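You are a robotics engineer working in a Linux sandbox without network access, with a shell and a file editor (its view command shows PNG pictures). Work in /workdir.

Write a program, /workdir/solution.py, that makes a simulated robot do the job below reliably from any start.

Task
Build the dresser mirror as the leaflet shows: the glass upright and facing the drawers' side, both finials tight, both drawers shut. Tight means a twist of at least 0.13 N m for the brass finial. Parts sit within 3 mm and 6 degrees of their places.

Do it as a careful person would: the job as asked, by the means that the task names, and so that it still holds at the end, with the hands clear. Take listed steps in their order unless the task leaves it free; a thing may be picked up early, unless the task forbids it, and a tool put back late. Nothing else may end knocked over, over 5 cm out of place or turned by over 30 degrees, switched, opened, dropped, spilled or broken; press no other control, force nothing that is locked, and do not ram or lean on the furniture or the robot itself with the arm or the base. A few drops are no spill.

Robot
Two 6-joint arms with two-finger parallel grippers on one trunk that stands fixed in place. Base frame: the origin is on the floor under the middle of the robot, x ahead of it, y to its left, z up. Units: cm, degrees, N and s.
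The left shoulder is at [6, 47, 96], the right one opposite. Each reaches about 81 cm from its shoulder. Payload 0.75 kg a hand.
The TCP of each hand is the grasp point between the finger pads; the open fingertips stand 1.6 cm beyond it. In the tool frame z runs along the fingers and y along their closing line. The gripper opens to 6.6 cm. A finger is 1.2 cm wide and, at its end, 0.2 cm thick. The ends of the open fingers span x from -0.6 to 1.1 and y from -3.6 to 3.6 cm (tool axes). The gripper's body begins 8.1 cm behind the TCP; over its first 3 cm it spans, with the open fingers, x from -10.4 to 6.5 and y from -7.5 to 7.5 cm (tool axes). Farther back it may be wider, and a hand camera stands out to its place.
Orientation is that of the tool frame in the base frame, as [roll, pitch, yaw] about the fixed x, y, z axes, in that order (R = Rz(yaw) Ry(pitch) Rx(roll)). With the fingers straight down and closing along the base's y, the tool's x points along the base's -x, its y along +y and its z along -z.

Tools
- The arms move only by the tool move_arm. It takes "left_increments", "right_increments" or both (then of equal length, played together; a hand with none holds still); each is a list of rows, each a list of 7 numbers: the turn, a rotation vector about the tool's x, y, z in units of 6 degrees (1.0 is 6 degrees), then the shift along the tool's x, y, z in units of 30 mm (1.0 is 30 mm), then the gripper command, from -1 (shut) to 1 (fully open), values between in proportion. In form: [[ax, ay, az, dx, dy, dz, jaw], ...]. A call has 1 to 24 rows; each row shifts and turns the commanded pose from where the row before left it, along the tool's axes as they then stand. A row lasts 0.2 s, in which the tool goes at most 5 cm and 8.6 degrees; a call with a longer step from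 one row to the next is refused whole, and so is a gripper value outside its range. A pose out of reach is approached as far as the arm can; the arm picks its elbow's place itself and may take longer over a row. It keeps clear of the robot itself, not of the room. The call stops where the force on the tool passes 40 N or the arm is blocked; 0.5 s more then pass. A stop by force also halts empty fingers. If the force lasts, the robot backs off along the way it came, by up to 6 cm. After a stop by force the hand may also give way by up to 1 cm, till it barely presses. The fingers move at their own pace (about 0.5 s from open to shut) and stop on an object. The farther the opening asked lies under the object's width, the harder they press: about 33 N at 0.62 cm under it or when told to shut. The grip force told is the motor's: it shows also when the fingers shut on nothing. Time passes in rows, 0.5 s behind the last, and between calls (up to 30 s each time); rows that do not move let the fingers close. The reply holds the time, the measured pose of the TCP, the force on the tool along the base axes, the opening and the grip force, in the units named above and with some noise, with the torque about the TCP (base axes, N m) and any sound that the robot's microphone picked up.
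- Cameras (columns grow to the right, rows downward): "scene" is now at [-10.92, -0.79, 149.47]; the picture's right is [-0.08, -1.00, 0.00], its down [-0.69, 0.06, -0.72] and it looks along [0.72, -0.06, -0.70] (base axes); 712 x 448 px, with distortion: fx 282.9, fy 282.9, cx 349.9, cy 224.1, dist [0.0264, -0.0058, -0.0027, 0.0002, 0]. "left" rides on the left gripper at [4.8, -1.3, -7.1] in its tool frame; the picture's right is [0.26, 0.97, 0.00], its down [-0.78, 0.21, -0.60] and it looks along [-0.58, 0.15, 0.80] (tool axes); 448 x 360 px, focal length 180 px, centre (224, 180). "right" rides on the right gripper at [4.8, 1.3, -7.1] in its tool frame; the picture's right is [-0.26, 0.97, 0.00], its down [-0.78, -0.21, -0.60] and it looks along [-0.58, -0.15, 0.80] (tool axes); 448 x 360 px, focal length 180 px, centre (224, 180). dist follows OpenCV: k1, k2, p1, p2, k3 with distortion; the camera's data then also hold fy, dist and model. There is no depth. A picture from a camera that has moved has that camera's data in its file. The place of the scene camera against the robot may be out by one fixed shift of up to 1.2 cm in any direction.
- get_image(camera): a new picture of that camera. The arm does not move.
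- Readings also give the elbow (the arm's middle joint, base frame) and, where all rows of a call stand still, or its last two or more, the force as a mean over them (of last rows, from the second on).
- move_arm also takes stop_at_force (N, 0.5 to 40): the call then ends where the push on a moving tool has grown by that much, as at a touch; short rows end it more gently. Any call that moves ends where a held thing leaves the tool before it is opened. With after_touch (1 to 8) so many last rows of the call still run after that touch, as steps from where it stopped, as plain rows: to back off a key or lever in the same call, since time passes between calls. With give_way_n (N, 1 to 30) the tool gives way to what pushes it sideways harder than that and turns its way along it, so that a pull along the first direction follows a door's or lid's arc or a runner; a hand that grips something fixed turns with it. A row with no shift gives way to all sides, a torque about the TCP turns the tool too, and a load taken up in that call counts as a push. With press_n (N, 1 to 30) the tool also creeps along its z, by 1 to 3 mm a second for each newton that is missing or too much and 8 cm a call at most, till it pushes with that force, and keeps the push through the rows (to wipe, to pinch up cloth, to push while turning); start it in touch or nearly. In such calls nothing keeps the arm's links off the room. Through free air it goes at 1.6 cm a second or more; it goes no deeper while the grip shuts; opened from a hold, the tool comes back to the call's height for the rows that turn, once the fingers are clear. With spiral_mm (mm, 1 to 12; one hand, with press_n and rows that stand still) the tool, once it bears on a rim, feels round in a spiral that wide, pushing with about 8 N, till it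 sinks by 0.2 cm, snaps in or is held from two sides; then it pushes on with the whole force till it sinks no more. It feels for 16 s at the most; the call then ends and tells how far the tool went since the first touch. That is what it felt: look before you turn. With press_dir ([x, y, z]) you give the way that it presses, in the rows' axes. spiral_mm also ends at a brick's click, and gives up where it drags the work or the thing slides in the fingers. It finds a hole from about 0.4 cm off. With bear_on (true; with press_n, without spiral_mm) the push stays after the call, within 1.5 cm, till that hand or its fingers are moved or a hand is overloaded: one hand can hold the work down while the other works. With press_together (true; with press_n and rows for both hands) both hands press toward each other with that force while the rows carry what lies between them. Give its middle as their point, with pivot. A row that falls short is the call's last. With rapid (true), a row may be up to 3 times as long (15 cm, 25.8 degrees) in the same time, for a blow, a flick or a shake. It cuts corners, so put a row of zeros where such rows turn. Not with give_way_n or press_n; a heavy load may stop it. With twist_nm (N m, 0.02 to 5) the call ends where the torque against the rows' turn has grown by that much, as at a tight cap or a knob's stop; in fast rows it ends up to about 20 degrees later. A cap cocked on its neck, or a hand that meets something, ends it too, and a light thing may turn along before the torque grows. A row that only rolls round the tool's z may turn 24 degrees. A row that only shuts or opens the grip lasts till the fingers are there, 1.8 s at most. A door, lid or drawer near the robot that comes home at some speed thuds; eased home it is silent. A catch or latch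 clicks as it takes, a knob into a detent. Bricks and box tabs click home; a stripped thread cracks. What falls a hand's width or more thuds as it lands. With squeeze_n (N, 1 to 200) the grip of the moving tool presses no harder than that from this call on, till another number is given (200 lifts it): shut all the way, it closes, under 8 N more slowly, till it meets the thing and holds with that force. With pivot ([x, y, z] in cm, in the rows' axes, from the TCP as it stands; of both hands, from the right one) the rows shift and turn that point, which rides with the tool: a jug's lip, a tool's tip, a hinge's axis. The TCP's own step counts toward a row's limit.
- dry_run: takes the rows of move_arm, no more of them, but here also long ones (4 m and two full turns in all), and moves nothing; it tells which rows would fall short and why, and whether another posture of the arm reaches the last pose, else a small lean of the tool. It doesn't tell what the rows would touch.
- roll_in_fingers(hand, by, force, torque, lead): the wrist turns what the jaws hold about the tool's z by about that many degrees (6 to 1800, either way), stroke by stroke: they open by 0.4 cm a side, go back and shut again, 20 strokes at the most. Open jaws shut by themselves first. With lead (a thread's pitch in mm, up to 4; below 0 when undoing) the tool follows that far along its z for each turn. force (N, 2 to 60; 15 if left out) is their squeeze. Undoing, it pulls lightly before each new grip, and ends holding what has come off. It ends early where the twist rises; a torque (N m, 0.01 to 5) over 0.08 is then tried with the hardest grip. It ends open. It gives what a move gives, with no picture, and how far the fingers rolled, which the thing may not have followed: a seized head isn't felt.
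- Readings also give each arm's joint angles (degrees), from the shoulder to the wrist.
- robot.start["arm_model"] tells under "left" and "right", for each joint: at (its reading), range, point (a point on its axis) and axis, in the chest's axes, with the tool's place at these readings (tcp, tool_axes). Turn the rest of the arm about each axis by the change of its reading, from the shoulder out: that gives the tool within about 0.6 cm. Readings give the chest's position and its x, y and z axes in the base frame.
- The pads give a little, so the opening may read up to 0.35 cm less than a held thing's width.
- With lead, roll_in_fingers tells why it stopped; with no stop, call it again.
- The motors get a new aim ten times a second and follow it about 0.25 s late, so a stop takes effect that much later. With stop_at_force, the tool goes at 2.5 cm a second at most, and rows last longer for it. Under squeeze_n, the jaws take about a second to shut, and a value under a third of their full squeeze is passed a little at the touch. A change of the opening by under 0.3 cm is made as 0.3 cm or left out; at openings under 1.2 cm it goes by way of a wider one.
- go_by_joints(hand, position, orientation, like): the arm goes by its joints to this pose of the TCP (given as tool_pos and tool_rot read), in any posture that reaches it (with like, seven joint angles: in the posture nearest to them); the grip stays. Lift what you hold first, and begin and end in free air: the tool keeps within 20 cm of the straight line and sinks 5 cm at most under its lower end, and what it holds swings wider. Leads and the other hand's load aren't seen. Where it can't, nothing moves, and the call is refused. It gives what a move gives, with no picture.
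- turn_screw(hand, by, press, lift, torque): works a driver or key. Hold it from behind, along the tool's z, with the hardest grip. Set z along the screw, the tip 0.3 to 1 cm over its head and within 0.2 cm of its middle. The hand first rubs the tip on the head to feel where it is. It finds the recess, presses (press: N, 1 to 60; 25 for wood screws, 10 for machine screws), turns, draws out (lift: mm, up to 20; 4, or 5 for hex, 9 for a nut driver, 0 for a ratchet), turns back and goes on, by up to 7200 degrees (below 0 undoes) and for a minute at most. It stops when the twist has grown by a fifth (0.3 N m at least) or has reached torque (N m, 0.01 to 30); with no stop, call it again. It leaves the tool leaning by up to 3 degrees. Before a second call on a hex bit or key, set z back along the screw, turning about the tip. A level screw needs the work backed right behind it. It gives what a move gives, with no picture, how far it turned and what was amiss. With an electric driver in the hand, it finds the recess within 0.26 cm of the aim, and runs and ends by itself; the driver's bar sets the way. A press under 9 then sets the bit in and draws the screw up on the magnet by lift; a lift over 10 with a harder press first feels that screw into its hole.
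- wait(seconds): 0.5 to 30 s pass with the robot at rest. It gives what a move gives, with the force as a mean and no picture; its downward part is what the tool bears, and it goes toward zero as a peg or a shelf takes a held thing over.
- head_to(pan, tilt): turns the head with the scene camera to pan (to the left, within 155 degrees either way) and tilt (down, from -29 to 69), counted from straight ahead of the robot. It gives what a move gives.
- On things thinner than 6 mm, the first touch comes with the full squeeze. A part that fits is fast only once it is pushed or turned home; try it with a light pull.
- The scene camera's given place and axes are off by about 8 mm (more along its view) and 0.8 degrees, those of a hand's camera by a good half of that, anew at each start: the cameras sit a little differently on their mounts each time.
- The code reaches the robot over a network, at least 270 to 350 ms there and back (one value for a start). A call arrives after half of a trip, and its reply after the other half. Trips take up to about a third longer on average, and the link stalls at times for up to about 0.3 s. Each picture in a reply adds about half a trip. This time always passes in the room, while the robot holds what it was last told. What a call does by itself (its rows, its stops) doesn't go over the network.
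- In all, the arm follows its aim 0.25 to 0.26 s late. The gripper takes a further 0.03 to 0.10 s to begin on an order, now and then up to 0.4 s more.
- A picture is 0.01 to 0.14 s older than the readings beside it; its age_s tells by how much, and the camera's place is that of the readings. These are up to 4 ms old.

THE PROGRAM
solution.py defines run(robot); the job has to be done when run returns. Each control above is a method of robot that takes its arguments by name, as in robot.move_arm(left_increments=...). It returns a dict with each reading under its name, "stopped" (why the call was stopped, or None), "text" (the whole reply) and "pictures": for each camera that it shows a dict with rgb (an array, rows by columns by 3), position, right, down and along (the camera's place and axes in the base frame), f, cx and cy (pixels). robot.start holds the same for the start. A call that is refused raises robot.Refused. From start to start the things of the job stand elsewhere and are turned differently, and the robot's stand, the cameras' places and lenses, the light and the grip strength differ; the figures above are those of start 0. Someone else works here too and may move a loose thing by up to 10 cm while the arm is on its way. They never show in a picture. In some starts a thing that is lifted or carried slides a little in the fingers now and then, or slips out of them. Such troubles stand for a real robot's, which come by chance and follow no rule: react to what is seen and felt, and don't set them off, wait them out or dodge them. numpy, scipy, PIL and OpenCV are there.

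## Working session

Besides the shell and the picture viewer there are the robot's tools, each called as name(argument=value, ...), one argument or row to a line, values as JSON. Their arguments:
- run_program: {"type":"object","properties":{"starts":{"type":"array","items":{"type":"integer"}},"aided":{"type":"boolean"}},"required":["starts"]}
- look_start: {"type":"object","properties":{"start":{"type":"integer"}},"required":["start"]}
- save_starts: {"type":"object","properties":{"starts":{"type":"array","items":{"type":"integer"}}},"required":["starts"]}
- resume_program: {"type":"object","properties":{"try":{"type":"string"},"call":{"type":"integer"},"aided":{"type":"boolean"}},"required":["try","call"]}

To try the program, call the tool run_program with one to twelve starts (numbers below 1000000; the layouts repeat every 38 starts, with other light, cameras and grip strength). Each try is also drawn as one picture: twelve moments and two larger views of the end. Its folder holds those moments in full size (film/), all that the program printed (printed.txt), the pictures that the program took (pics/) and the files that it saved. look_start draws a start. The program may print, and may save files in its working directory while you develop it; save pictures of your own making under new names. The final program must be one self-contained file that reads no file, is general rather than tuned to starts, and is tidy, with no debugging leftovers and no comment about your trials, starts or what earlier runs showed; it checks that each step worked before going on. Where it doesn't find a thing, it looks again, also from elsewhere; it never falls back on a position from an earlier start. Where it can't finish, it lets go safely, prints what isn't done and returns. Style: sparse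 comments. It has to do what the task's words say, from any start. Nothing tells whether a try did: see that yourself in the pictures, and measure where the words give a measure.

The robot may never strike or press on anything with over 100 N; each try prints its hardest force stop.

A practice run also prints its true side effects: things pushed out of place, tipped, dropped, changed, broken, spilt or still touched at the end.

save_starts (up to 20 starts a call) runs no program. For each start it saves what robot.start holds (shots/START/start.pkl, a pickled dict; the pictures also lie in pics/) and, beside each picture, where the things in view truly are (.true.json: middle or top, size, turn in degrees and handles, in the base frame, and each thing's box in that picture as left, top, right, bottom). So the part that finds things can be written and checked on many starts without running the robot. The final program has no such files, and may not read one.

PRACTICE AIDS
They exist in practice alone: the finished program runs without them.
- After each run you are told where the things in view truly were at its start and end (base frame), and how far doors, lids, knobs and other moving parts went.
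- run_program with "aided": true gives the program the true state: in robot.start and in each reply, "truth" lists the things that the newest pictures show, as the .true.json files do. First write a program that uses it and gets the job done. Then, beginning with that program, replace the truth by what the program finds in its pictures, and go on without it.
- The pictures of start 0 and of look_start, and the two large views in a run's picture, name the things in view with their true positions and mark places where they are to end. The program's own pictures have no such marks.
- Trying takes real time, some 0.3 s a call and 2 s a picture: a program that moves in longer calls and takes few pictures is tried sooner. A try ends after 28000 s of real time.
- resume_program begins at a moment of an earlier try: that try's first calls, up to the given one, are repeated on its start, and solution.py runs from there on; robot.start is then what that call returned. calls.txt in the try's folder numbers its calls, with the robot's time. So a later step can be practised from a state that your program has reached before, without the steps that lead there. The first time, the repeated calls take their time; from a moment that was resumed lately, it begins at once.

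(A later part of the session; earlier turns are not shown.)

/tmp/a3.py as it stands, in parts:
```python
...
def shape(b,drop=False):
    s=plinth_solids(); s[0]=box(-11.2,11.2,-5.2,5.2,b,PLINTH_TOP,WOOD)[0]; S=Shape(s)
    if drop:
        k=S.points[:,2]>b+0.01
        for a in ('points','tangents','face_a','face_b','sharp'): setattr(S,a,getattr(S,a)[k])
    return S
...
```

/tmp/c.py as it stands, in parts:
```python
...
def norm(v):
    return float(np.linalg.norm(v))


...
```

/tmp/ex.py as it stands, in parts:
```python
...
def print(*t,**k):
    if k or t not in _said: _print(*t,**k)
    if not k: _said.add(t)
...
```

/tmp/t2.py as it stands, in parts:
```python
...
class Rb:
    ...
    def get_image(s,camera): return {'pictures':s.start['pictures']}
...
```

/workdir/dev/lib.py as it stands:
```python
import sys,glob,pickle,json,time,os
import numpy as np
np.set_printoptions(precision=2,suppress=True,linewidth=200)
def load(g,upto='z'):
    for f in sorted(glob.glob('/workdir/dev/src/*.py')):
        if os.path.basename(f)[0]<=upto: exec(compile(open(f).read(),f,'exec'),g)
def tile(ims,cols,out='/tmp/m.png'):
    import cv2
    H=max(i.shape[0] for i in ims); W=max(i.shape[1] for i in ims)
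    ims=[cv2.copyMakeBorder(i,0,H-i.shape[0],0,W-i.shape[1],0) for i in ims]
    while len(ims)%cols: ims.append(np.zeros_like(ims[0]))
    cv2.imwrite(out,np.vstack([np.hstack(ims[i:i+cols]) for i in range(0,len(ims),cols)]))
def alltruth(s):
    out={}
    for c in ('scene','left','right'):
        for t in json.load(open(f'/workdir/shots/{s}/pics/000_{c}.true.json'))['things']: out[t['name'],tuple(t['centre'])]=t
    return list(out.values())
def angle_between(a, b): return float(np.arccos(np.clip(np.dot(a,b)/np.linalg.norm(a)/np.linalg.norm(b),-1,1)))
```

View /workdir/runs/039_start110/film.png

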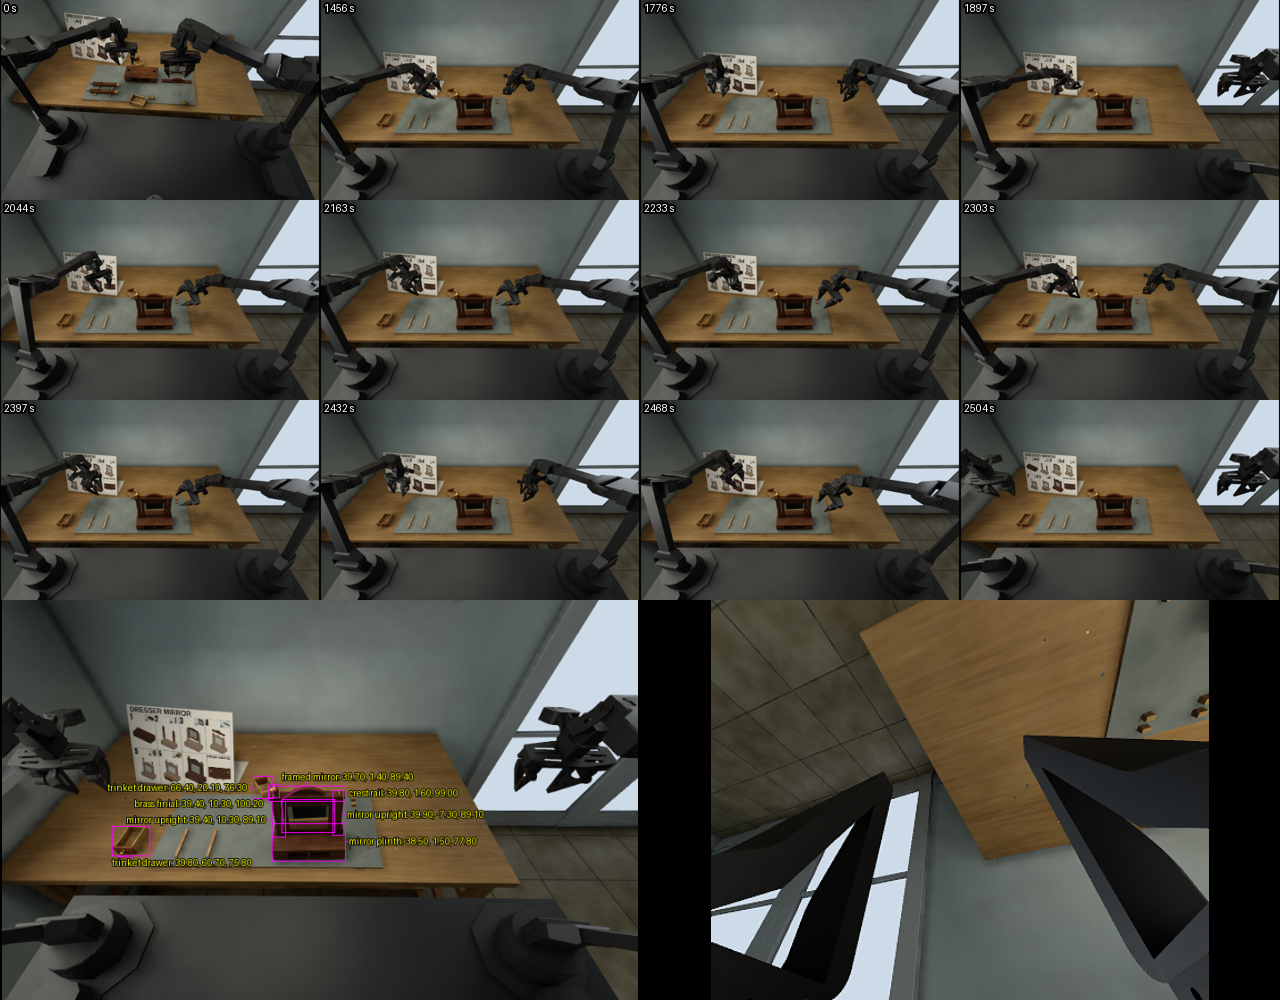

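```bash
cd /workdir/runs/039_start110; cat > /tmp/mt.py <<'E'
import sys,glob,cv2,numpy as np
sys.path.insert(0,'/workdir/dev'); from lib import tile
run,lo,hi,cols=sys.argv[1],int(sys.argv[2]),int(sys.argv[3]),int(sys.argv[4]); pat=sys.argv[5] if sys.argv[5:] else ''
sc=float(sys.argv[6]) if sys.argv[6:] else 1
ims=[]
for f in sorted(glob.glob(f'/workdir/runs/{run}/pics/*.png'),key=lambda f:int(f.split('/')[-1].split('_')[0])):
    b=f.split('/')[-1]; n=int(b.split('_')[0])
    if lo<=n<=hi and pat in b:
        im=cv2.imread(f); im=(255*(im/255.)**.7).astype(np.uint8)
        if 'scene' in b: im=im[40:400,132:580]
        im=cv2.resize(im,None,fx=sc,fy=sc,interpolation=cv2.INTER_AREA); cv2.putText(im,b[:-4],(4,16),0,.55,(0,255,255),2); ims.append(im)
print(len(ims)); tile(ims[:30],cols)
E
python3 /tmp/mt.py 039_start110 8 140 5 "" 0.7; ls pics/*scene.png | tr '\n' ' ' | sed 's/pics\///g; s/_scene.png//g'
```

```text
37
000 008 019 1003 1008 1013 116 237 242 247 253 258 308 312 352 356 361 366 371 466 470 475 480 485 490 494 499 504 509 515 524 527 530 534 539 544 549 554 558 563 568 573 578 582 587 592 597 603 612 615 618 622 627 632 637 642 646 651 656 661 666 670 675 680 685 691 700 703 706 710 715 720 725 730 734 739 744 749 754 758 763 768 773 779 788 791 794 798 803 808 813 818 822 827 832 837 842 846 851 856 861 867 876 879 882 886 891 896 901 906 910 915 920 925 930 934 939 944 949 955 964 967 970 974 979 984 989 994 998 
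```

View /tmp/m.png

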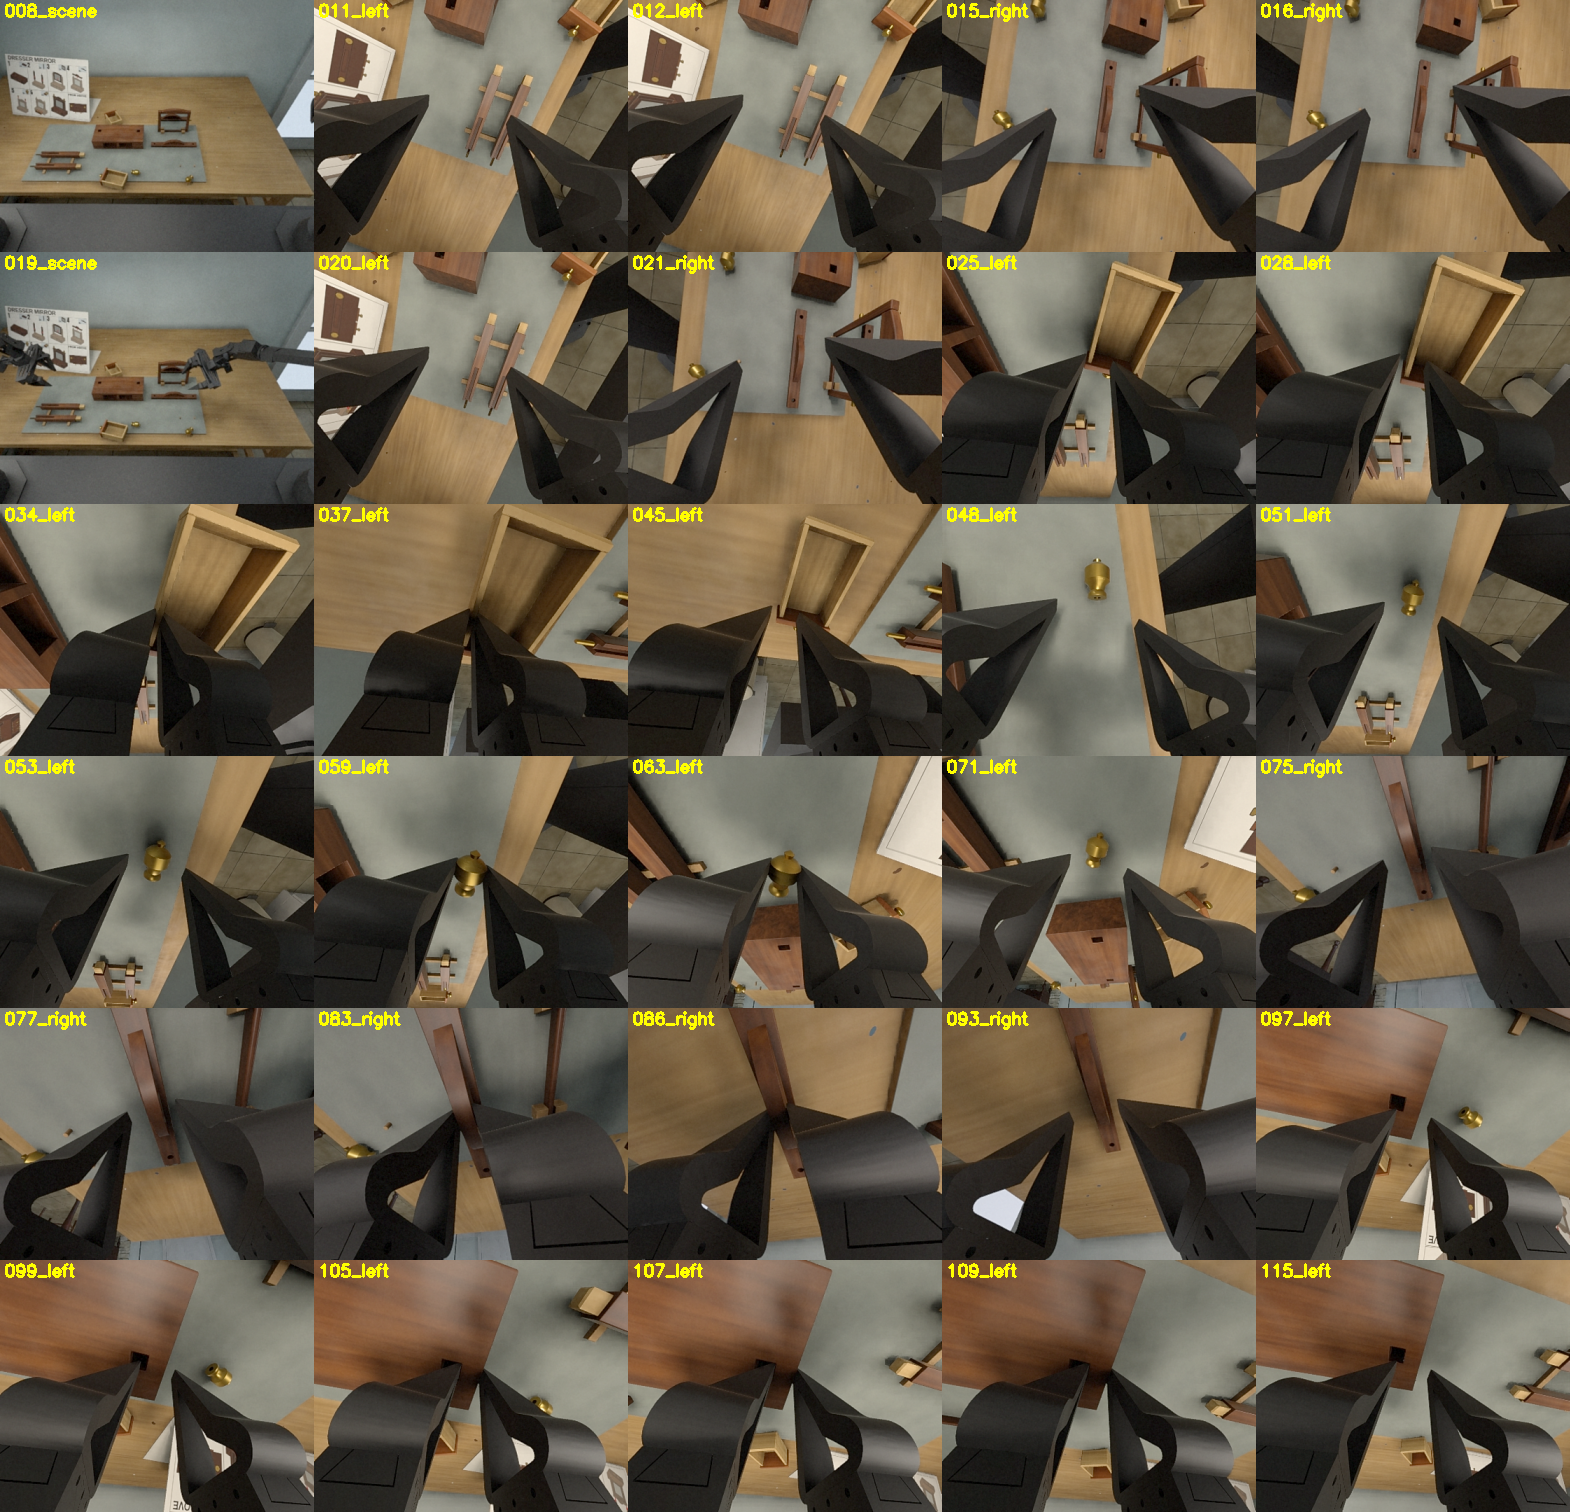

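```bash
cd /workdir/runs/039_start110; python3 - <<'E'
import sys,cv2,numpy as np
sys.path.insert(0,'/workdir/dev'); from lib import tile
ims=[]
for n in ('019','116','237','242','253','258','308','312','352','356','371','466'):
    im=cv2.imread(f'pics/{n}_scene.png'); im=(255*(im/255.)**.7).astype(np.uint8)[170:330,150:500]
    im=cv2.resize(im,None,fx=1.6,fy=1.6,interpolation=cv2.INTER_CUBIC); cv2.putText(im,n,(4,16),0,.55,(0,255,255),2); ims.append(im)
tile(ims,3)
E
```

```text
(no output)
```

View /tmp/m.png

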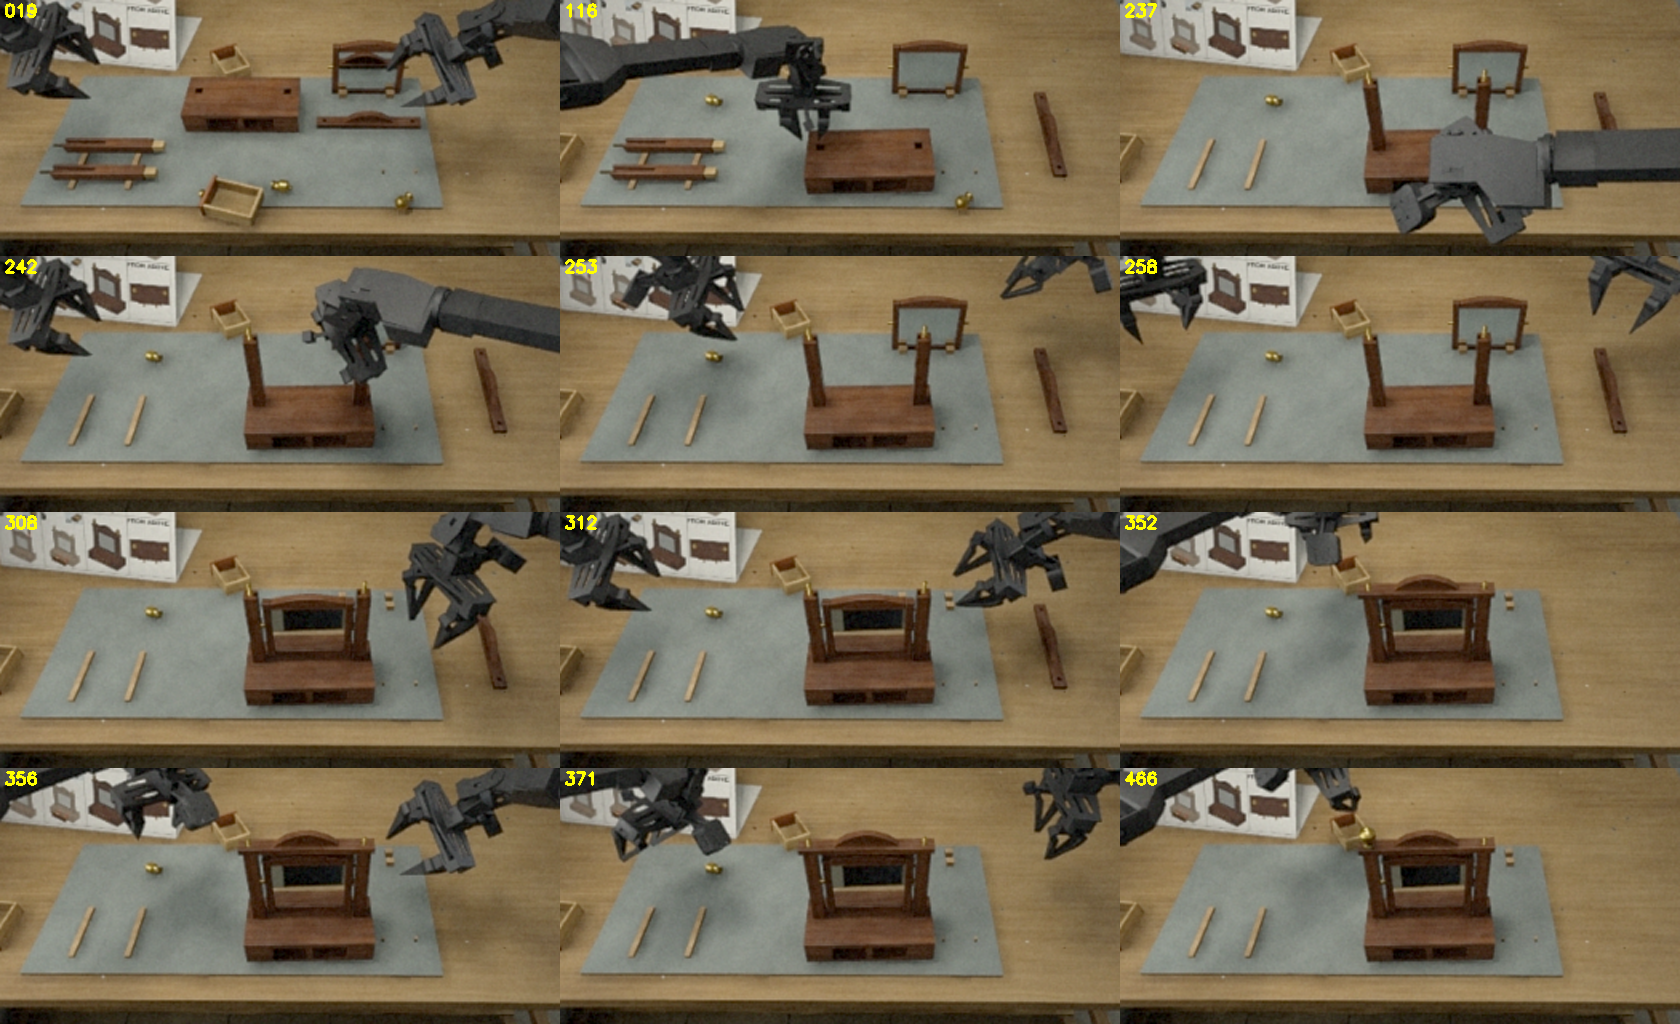

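```bash
cd /workdir/runs/039_start110; python3 /tmp/mt.py 039_start110 117 241 6 "" 0.62; ls pics | grep png | awk -F_ '$1>=117 && $1<=245' | tr '\n' ' '
```

```text
38
118_left.png 120_left.png 126_left.png 130_left.png 137_left.png 140_right.png 143_right.png 149_right.png 153_right.png 155_left.png 157_right.png 158_left.png 165_left.png 166_right.png 168_left.png 169_right.png 174_right.png 175_left.png 180_left.png 182_left.png 187_left.png 189_left.png 196_left.png 199_left.png 202_left.png 207_left.png 210_left.png 213_right.png 215_left.png 216_right.png 224_right.png 225_left.png 227_right.png 228_left.png 232_left.png 233_right.png 237_scene.png 238_right.png 242_scene.png 243_left.png 244_right.png 
```

View /tmp/m.png

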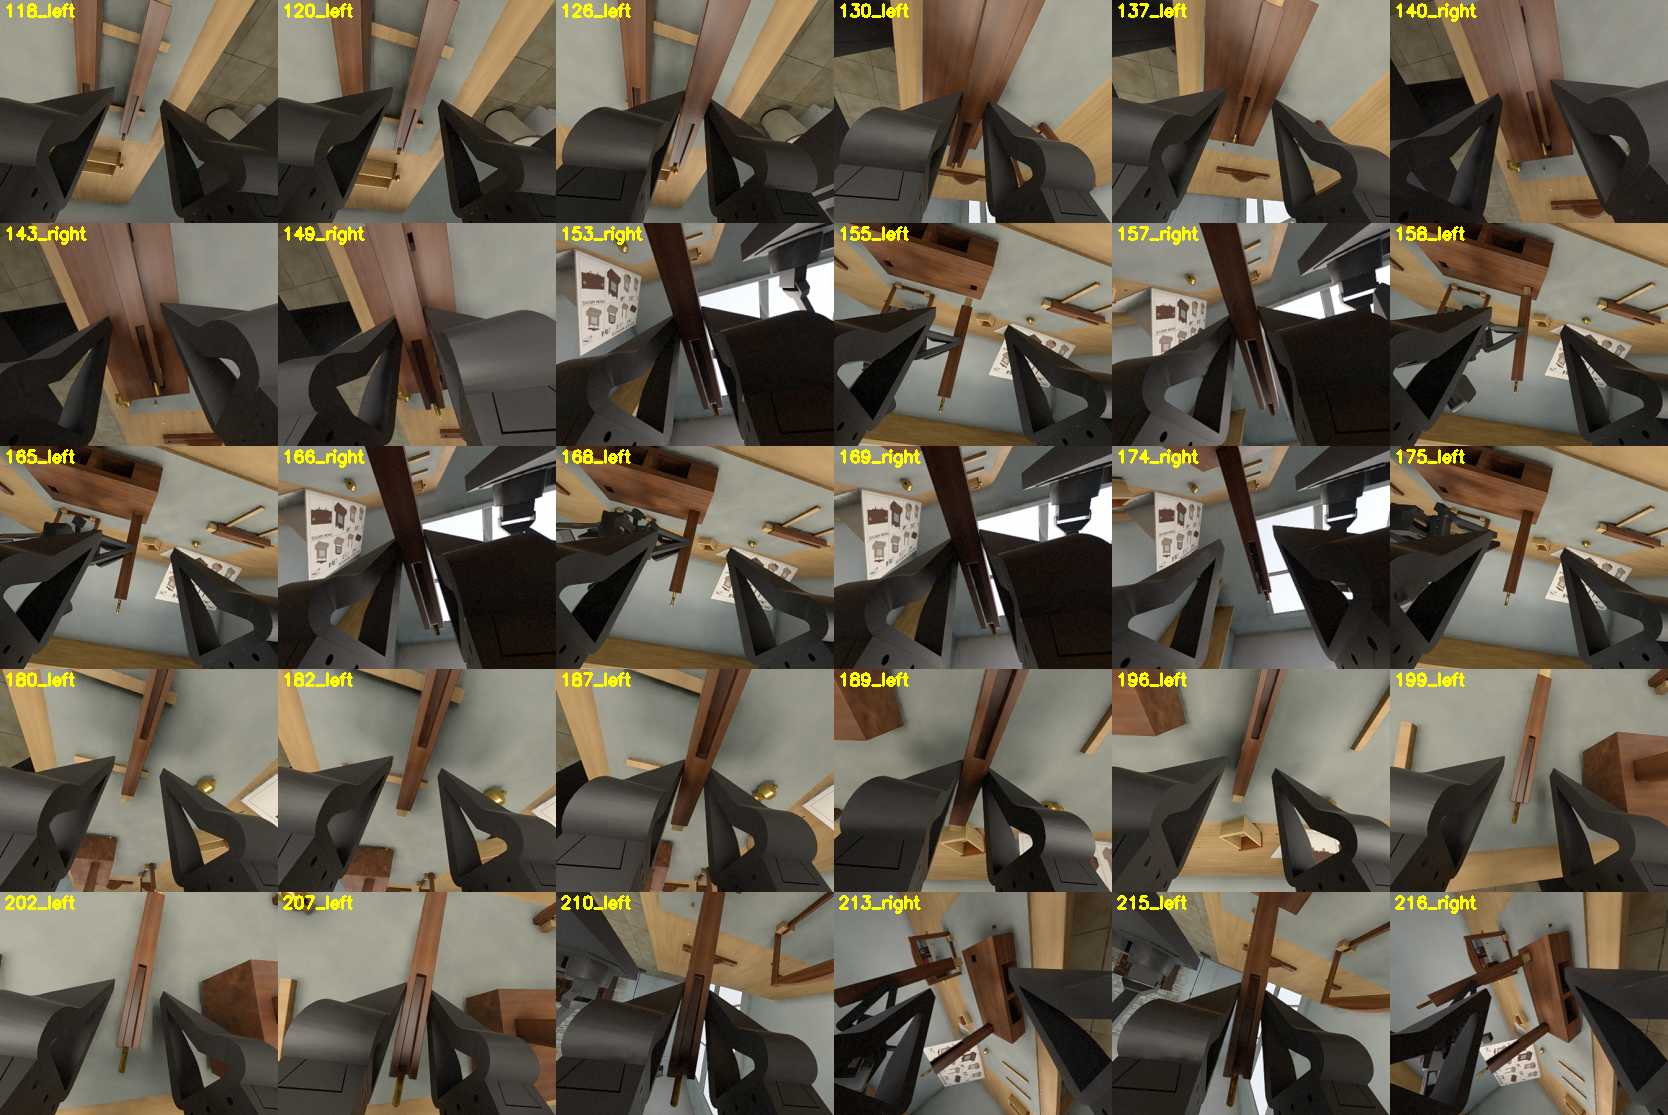

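```bash
cd /workdir/runs/039_start110; python3 - <<'E'
import sys,cv2,numpy as np
sys.path.insert(0,'/workdir/dev'); from lib import tile
ims=[]
for n in ('149_right','155_left','175_left','187_left','210_left','213_right','233_right','238_right','244_right','249_right','255_right','260_right'):
    im=cv2.imread(f'pics/{n}.png')
    if im is None: print(n); continue
    im=(255*(im/255.)**.55).astype(np.uint8)
    cv2.putText(im,n,(4,16),0,.55,(0,255,255),2); ims.append(im)
tile(ims,4)
E
sed -n 135,215p calls.txt | tr '\n' ';' | cut -c1-2500
```

```text
135 314.5 s move_arm;136 314.9 s get_image;137 315.7 s get_image;138 318.3 s move_arm;139 318.7 s get_image;140 319.5 s get_image;141 321.5 s move_arm;142 322.6 s go_by_joints;143 325.1 s move_arm;144 325.5 s get_image;145 326.3 s get_image;146 333.1 s move_arm;147 338.8 s move_arm;148 341.3 s move_arm;149 341.7 s get_image;150 345.8 s move_arm;151 346.2 s get_image;152 349.0 s move_arm;153 350.6 s move_arm;154 351.7 s go_by_joints;155 353.8 s move_arm;156 354.2 s get_image;157 358.7 s move_arm;158 359.1 s get_image;159 362.9 s move_arm;160 365.0 s move_arm;161 366.5 s move_arm;162 367.6 s go_by_joints;163 369.9 s move_arm;164 370.3 s get_image;165 376.4 s move_arm;166 378.1 s move_arm;167 378.5 s get_image;168 382.5 s move_arm;169 382.9 s get_image;170 385.7 s move_arm;171 387.2 s move_arm;172 388.3 s go_by_joints;173 390.3 s move_arm;174 390.7 s get_image;175 397.4 s move_arm;176 401.1 s move_arm;177 401.4 s get_image;178 407.5 s move_arm;179 407.9 s get_image;180 412.4 s move_arm;181 412.8 s get_image;182 413.9 s get_image;183 417.9 s move_arm;184 421.4 s move_arm;185 423.0 s move_arm;186 425.1 s move_arm;187 426.9 s move_arm;188 430.1 s move_arm;189 430.5 s get_image;190 431.2 s get_image;191 435.6 s move_arm;192 436.0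 s get_image;193 437.1 s get_image;194 439.5 s move_arm;195 440.6 s go_by_joints;196 443.1 s move_arm;197 443.4 s get_image;198 445.3 s get_image;199 451.0 s move_arm;200 453.9 s move_arm;201 454.3 s get_image;202 455.0 s get_image;203 461.2 s move_arm;204 466.9 s move_arm;205 468.6 s move_arm;206 469.1 s get_image;207 470.5 s get_image;208 471.2 s get_image;209 477.4 s move_arm;210 479.9 s move_arm;211 480.2 s get_image;212 481.7 s get_image;213 482.5 s get_image;214 489.8 s move_arm;215 495.6 s move_arm;
```

View /tmp/m.png

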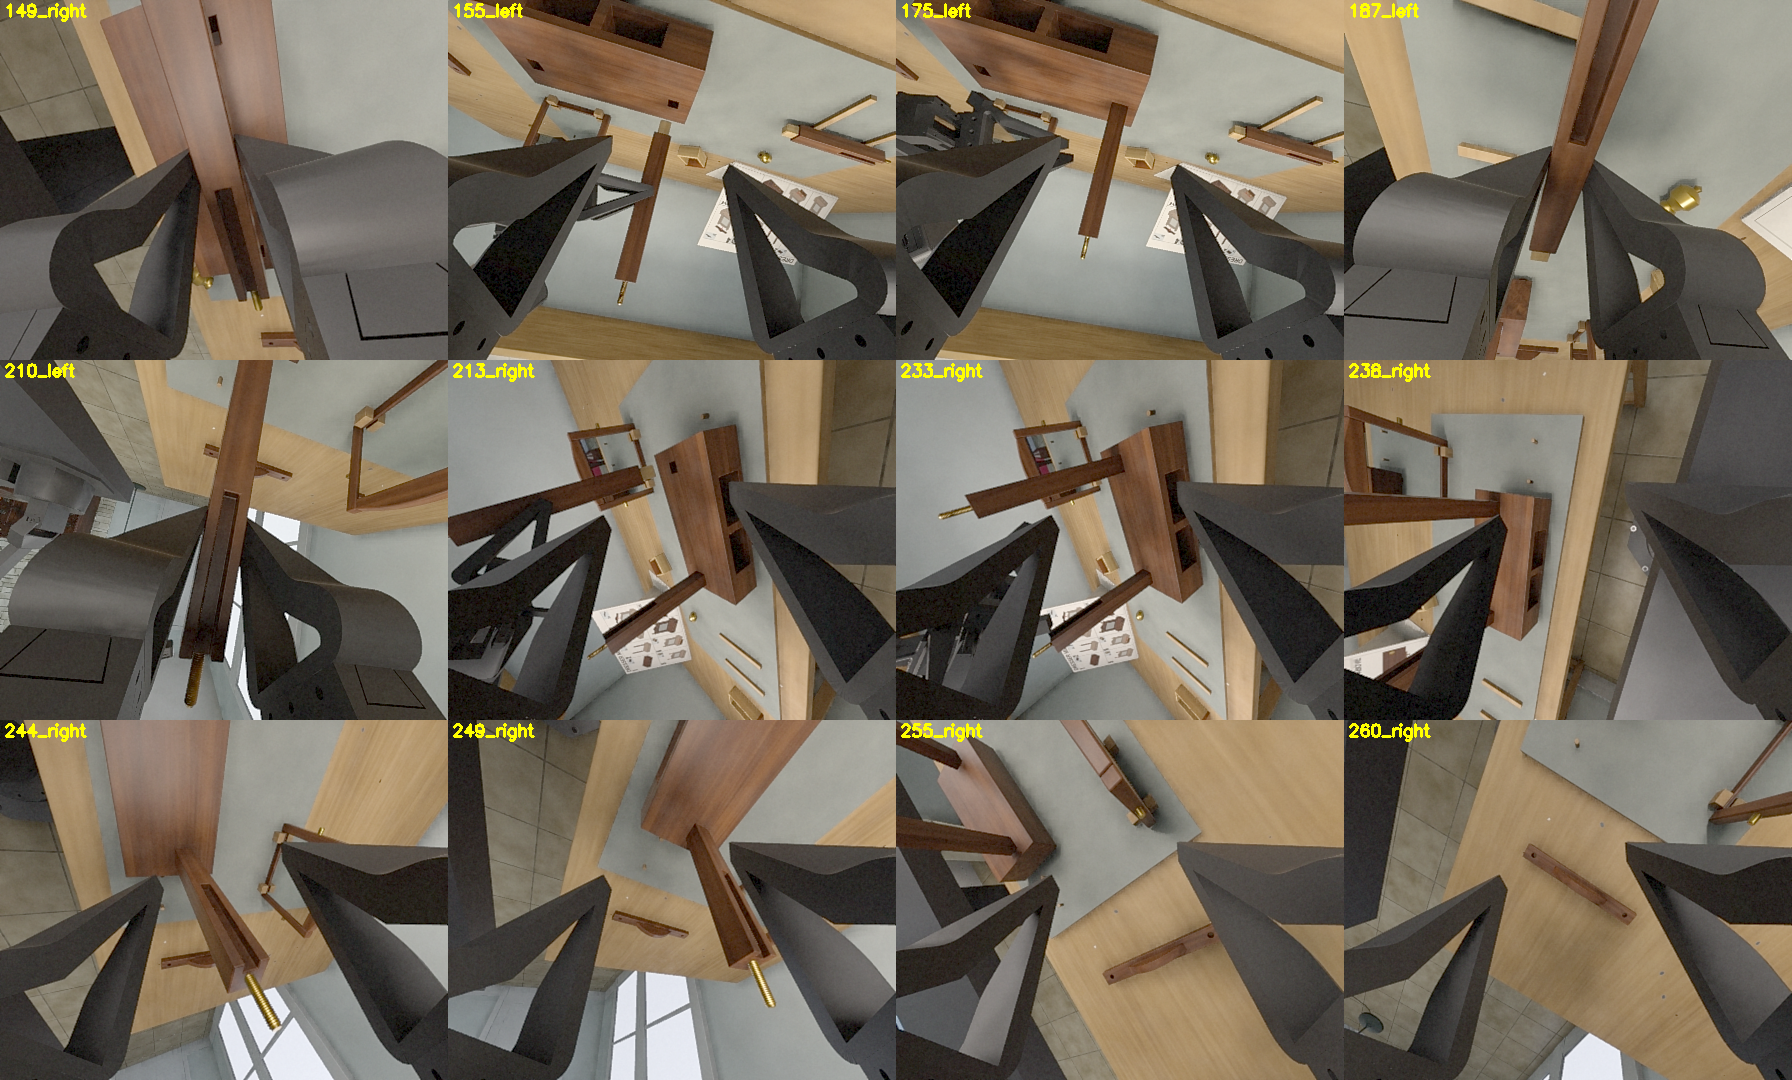

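```bash
cd /workdir/runs/039_start110; cat pics/149_right.json | head -c 600; echo; python3 - <<'E'
import sys,cv2,glob,json,numpy as np
sys.path.insert(0,'/workdir/dev'); from lib import tile
calls=[l.split()[0] for l in open('calls.txt') if 'get_image' in l]
fs=sorted([f for f in glob.glob('pics/*.png') if '/000' not in f],key=lambda f:int(f[5:].split('_')[0]))
ims=[]
for f,c in zip(fs,calls):
    n=int(f[5:].split('_')[0])
    if not 135<=n<=245: continue
    j=json.load(open(f[:-3]+'json')); j=j.get('camera',j) if isinstance(j.get('camera'),dict) else j
    p=np.array([31.3,-14.8,76.1])-j['position']; z=p@j['along']; u=j['cx']+j['f']*(p@j['right'])/z; v=j['cy']+j['f']*(p@j['down'])/z
    print(f[5:-4],'call',c,np.round(j['position'],1),'dist %.0f'%np.linalg.norm(p),end=' | ')
    if z>0 and -20<u<j['cx']*2+20 and -20<v<j['cy']*2+20:
        im=cv2.copyMakeBorder((255*(cv2.imread(f)/255.)**.55).astype(np.uint8),80,80,80,80,0); im=cv2.resize(im[int(v)+20:int(v)+140,int(u)+20:int(u)+140],None,fx=2,fy=2,interpolation=cv2.INTER_CUBIC)
        cv2.putText(im,f[5:-4],(4,16),0,.55,(0,255,255),2); ims.append(im)
tile(ims,7)
E
```

```text
{"position": [40.43, 6.39, 94.5], "right": [0.9613, -0.2672, -0.0676], "down": [-0.221, -0.894, 0.3899], "along": [-0.1646, -0.3598, -0.9183], "f": 179.5, "cx": 224.0, "cy": 180.0, "age_s": 0.02}
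137_left call 111 [38.2  8.9 95. ] dist 31 | 140_right call 114 [40.5  5.4 95.9] dist 30 | 143_right call 116 [40.6  6.  93.2] dist 28 | 149_right call 122 [40.4  6.4 94.5] dist 30 | 153_right call 125 [37.6  1.3 90.5] dist 23 | 155_left call 127 [19.6 10.7 95.5] dist 34 | 157_right call 129 [38.1  2.2 89.2] dist 22 | 158_left call 130 [19.6 10.8 95.3] dist 34 | 165_left call 136 [19.5 10.8 95.2] dist 34 | 166_right call 137 [37.6  1.8 86.8] dist 21 | 168_left call 139 [19.5 10.8 95.2] dist 34 | 169_right call 140 [37.5  1.7 85.4] dist 20 | 174_right call 144 [37.5 -3.2 85.8] dist 16 | 175_left call 145 [19.5 10.8 95.1] dist 34 | 180_left call 149 [41.6 42.7 90.2] dist 60 | 182_left call 151 [41.6 42.6 87.3] dist 59 | 187_left call 156 [41.6 42.7 89. ] dist 60 | 189_left call 158 [41.3 20.  88.1] dist 38 | 196_left call 164 [41.2 20.  89.3] dist 38 | 199_left call 167 [37.7 23.1 88.9] dist 41 | 202_left call 169 [39.5 22.7 86.8] dist 40 | 207_left call 174 [41.2 22.4 89.3] dist 41 | 210_left call 177 [38.9  1.9 98.4] dist 29 | 213_right call 179 [18.8 -7.8 95.6] dist 24 | 215_left call 181 [40.2  3.4 94.5] dist 27 | 216_right call 182 [18.8 -7.6 95.6] dist 24 | 224_right call 189 [18.8 -7.6 95.5] dist 24 | 225_left call 190 [39.1  2.1 94.4] dist 26 | 227_right call 192 [18.8 -7.5 95.4] dist 24 | 228_left call 193 [38.9  1.7 93.2] dist 25 | 232_left call 197 [38.7  5.3 96.3] dist 29 | 233_right call 198 [18.7 -7.5 95.4] dist 24 | 237_scene call 201 [-11.1  -0.  149.1] dist 86 | 238_right call 202 [ 20.6 -10.8 101.8] dist 28 | 242_scene call 206 [-11.1  -0.  149.1] dist 86 | 243_left call 207 [ 42.8  35.4 102.9] dist 58 | 244_right call 208 [ 35.4   1.  101.8] dist 30 | 
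```

View /tmp/m.png

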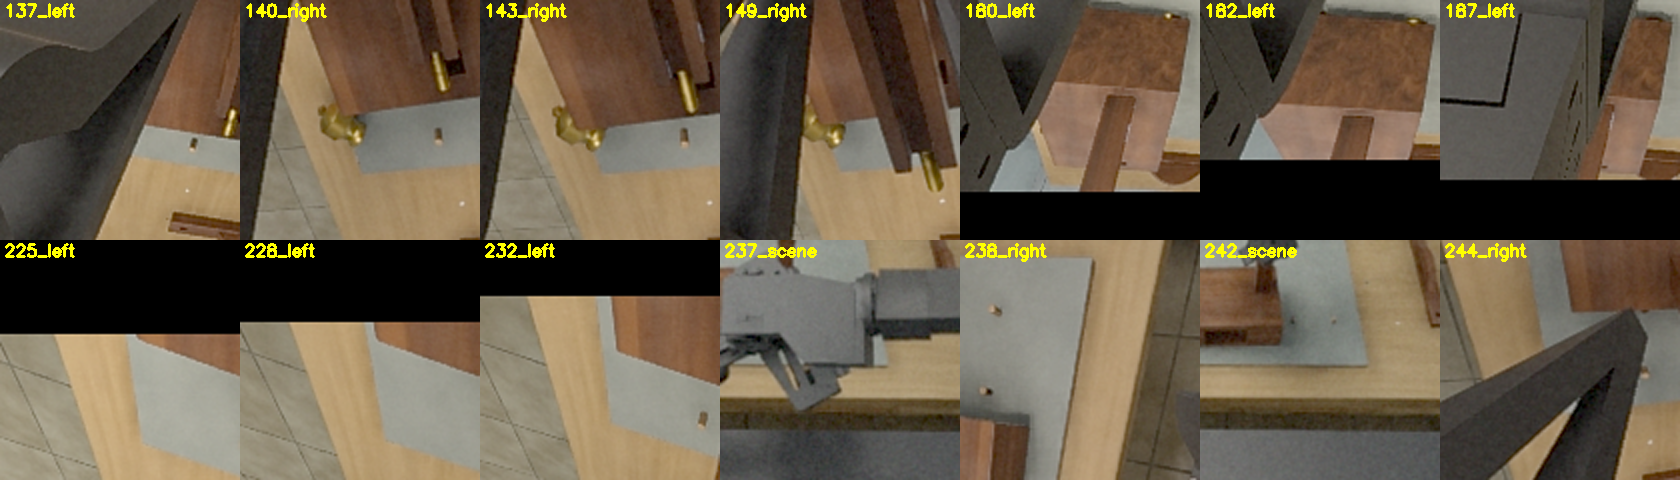

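```bash
cd /workdir; cp solution.py dev/solution_039.py; cat > solution.py <<'E'
def run(robot):
    r=robot.get_image(camera='scene')
    for t in r.get('truth',[]):
        if 'finial' in t['name']: print(t['name'],t['centre'])
    print(robot.start['text'][-600:])
E
```

```text
(no output)
```

resume_program(
  try="039_start110",
  call=176,
  aided=true,
)

```text
start 110: the program ran to its end; ended at 402 s after 1 calls; force stops 0; side effects: mr upright1 is still touched; mr upright1 does not stay where it was left; picture: runs/040_start110/film.png
truly, at the start (base frame, cm): mirror plinth middle [52.0, 15.0, 77.8], turned -90.0 degrees; mirror upright middle [36.5, 39.4, 76.8], turned -57.0 degrees; trinket drawer middle [66.4, 20.1, 76.3], turned 119.0 degrees; mirror upright middle [42.5, 39.4, 76.8], turned -57.0 degrees; trinket drawer middle [31.1, 15.3, 76.7], turned 166.0 degrees; framed mirror middle [58.5, -10.0, 82.0], turned -90.0 degrees; crest rail middle [49.5, -10.0, 76.7], turned -90.0 degrees; brass finial middle [34.3, 6.3, 76.1], turned -8.0 degrees; brass finial middle [31.3, -14.8, 76.1], turned 42.0 degrees; mirror project board middle [47.0, 15.0, 75.2], turned -90.0 degrees
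truly, at the end (base frame, cm): mirror plinth middle [38.5, 1.5, 77.8], turned -88.0 degrees; mirror upright middle [39.4, 10.3, 89.1], turned -89.0 degrees; trinket drawer middle [66.4, 20.1, 76.3], turned 119.0 degrees; mirror upright middle [39.9, -7.4, 94.4], turned 92.0 degrees; trinket drawer middle [39.8, 60.7, 75.8], turned -94.0 degrees; framed mirror middle [58.5, -10.0, 82.0], turned -90.0 degrees; crest rail middle [48.0, -33.9, 75.8], turned -2.0 degrees; brass finial middle [54.8, 34.5, 76.1], turned 157.0 degrees; mirror project board middle [47.0, 15.0, 75.2], turned -90.0 degrees
brass finial [54.8, 34.5, 76.1]
brass finial [19.5, -12.0, 5.8]
ft_finger_force: 26.6
left_joint angles: [49.3, 36.1, 0.0, 65.0, 37.6, 48.0, -59.6]
left_elbow: [20.69, 30.0, 116.7]
right_tool_pos: [31.84, -49.3, 108.7]
right_tool_rot: [-179.9, 10.2, 171.6]
right_contact_force: [0.4, 0.5, 0.0]
right_moment: [0.01, 0.02, -0.01]
right_grip_width: 4.45
right_finger_force: 0.2
right_joint angles: [-4.5, -25.4, 0.0, 110.1, -0.8, 85.1, 3.9]
right_elbow: [-1.4, -46.41, 125.69]
left joints allow a turn about the tool's z of: [110.0, -230.0]
chest position: [-0.0, 0.0, 95.98]
chest axes: [[1.0, 0.0, 0.0], [0.0, 1.0, 0.0], [0.0, 0.0, 1.0]]
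head pan, tilt: [0.0, 46.0]
```

resume_program(
  try="039_start110",
  call=126,
  aided=true,
)

```text
start 110: the program ran to its end; ended at 297 s after 1 calls; force stops 0; side effects: mr upright0 is still touched; picture: runs/041_start110/film.png
truly, at the start (base frame, cm): mirror plinth middle [52.0, 15.0, 77.8], turned -90.0 degrees; mirror upright middle [36.5, 39.4, 76.8], turned -57.0 degrees; trinket drawer middle [66.4, 20.1, 76.3], turned 119.0 degrees; mirror upright middle [42.5, 39.4, 76.8], turned -57.0 degrees; trinket drawer middle [31.1, 15.3, 76.7], turned 166.0 degrees; framed mirror middle [58.5, -10.0, 82.0], turned -90.0 degrees; crest rail middle [49.5, -10.0, 76.7], turned -90.0 degrees; brass finial middle [34.3, 6.3, 76.1], turned -8.0 degrees; brass finial middle [31.3, -14.8, 76.1], turned 42.0 degrees; mirror project board middle [47.0, 15.0, 75.2], turned -90.0 degrees
truly, at the end (base frame, cm): mirror plinth middle [38.4, 1.5, 77.8], turned -88.0 degrees; mirror upright middle [39.4, 10.0, 94.0], turned -89.0 degrees; trinket drawer middle [66.4, 20.1, 76.3], turned 119.0 degrees; mirror upright middle [42.5, 39.4, 76.8], turned -124.0 degrees; trinket drawer middle [39.8, 60.7, 75.8], turned -94.0 degrees; framed mirror middle [58.5, -10.0, 82.0], turned -90.0 degrees; crest rail middle [48.0, -33.9, 75.8], turned -2.0 degrees; brass finial middle [54.8, 34.5, 76.1], turned 157.0 degrees; brass finial middle [31.2, -15.0, 76.1], turned 49.0 degrees; mirror project board middle [47.0, 15.0, 75.2], turned -90.0 degrees
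brass finial [54.8, 34.5, 76.1]
brass finial [31.2, -15.0, 76.1]
ft_finger_force: 0.1
left_joint angles: [76.1, 9.2, 0.0, 113.9, -51.2, 55.5, 102.6]
left_elbow: [8.59, 36.6, 124.7]
right_tool_pos: [38.97, 9.34, 93.09]
right_tool_rot: [168.6, 73.9, -100.2]
right_contact_force: [6.0, 7.6, -4.7]
right_moment: [0.04, 0.03, 0.18]
right_grip_width: 1.91
right_finger_force: 26.4
right_joint angles: [47.9, 42.0, 0.0, 79.8, 101.4, 42.7, -116.8]
right_elbow: [22.4, -28.81, 114.29]
left joints allow a turn about the tool's z of: [270.0, -70.0]
chest position: [-0.0, 0.0, 95.98]
chest axes: [[1.0, 0.0, 0.0], [0.0, 1.0, 0.0], [0.0, 0.0, 1.0]]
head pan, tilt: [0.0, 46.0]
```

```bash
sed -n 120,149p /workdir/runs/039_start110/calls.txt | tr '\n' ';'; ls /workdir/runs/040_start110 /workdir/runs/040_start110/film
```

```text
120 279.9 s go_by_joints;121 282.0 s move_arm;122 282.3 s get_image;123 288.7 s move_arm;124 291.0 s move_arm;125 291.4 s get_image;126 296.0 s move_arm;127 296.3 s get_image;128 300.8 s move_arm;129 301.3 s get_image;130 302.1 s get_image;131 306.0 s move_arm;132 307.8 s move_arm;133 309.9 s move_arm;134 311.7 s move_arm;135 314.5 s move_arm;136 314.9 s get_image;137 315.7 s get_image;138 318.3 s move_arm;139 318.7 s get_image;140 319.5 s get_image;141 321.5 s move_arm;142 322.6 s go_by_joints;143 325.1 s move_arm;144 325.5 s get_image;145 326.3 s get_image;146 333.1 s move_arm;147 338.8 s move_arm;148 341.3 s move_arm;149 341.7 s get_image;/workdir/runs/040_start110:
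calls.txt
film
film.png
pics
printed.txt
solution.py

/workdir/runs/040_start110/film:
00_0s.png
01_19s.png
02_63s.png
03_85s.png
04_105s.png
05_138s.png
06_168s.png
07_210s.png
08_249s.png
09_301s.png
10_378s.png
11_402s.png
```

```bash
cd /workdir; cp dev/solution_039.py solution.py; cd runs/040_start110/film; python3 - <<'E'
import sys,cv2,glob,numpy as np
sys.path.insert(0,'/workdir/dev'); from lib import tile
ims=[]
for f in sorted(glob.glob('*.png'))[1:]:
    im=cv2.imread(f); s=im.shape[1]/712; im=(255*(im/255.)**.7).astype(np.uint8)[int(255*s):int(335*s),int(345*s):int(455*s)]
    im=cv2.resize(im,(440,320),interpolation=cv2.INTER_CUBIC); cv2.putText(im,f,(4,16),0,.55,(0,255,255),2); ims.append(im)
tile(ims,4)
E
cd /workdir/dev; python3 - <<'E'
from lib import *
out=[]
for s in range(38):
    try: T=alltruth(s)
    except Exception as e: continue
    b=[t for t in T if 'board' in t['name']][0]; a=np.radians(b['yaw']); R=np.array([[np.cos(a),np.sin(a)],[-np.sin(a),np.cos(a)]])
    out.append((s,[tuple(np.round(R@(np.array(t['centre'][:2])-b['centre'][:2]),1).tolist()) for t in T if 'finial' in t['name']]))
for s,f in out: print(s,[p for p in f if p[1]<-12.5 or abs(p[0])>34 or p[1]>13],end='; ')
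E
```

```text
0 [(-4.1, -13.7)]; 1 [(25.9, -12.6)]; 2 [(23.8, -15.1), (18.3, -14.6)]; 3 []; 4 [(31.0, -14.6)]; 5 [(-1.7, -15.0), (25.5, -14.7)]; 6 []; 7 [(24.9, -15.5), (12.2, -14.4)]; 8 [(31.7, -14.8)]; 9 [(30.2, -14.4)]; 10 []; 11 []; 12 [(24.5, -14.8), (28.7, -14.0)]; 13 [(33.5, -15.1)]; 14 []; 15 [(-4.1, -14.5), (33.1, -14.5)]; 16 [(26.1, -15.3)]; 17 [(-1.4, -14.5)]; 18 [(25.0, -14.2)]; 19 [(8.6, -13.5), (27.0, -14.5)]; 20 [(25.4, -14.0)]; 21 [(27.1, -12.6), (12.0, -15.4)]; 22 [(3.6, -14.5)]; 23 [(11.4, -14.8)]; 24 [(8.4, -12.7)]; 25 [(29.7, -14.2)]; 26 [(9.3, -15.6)]; 27 [(11.9, -15.5), (23.8, -14.9)]; 28 []; 29 [(2.6, -12.8)]; 30 []; 31 []; 32 []; 33 []; 34 [(8.7, -12.7), (29.8, -15.7)]; 35 [(7.7, -14.6)]; 36 [(31.3, -13.5)]; 37 [(30.9, -13.3)]; 
```

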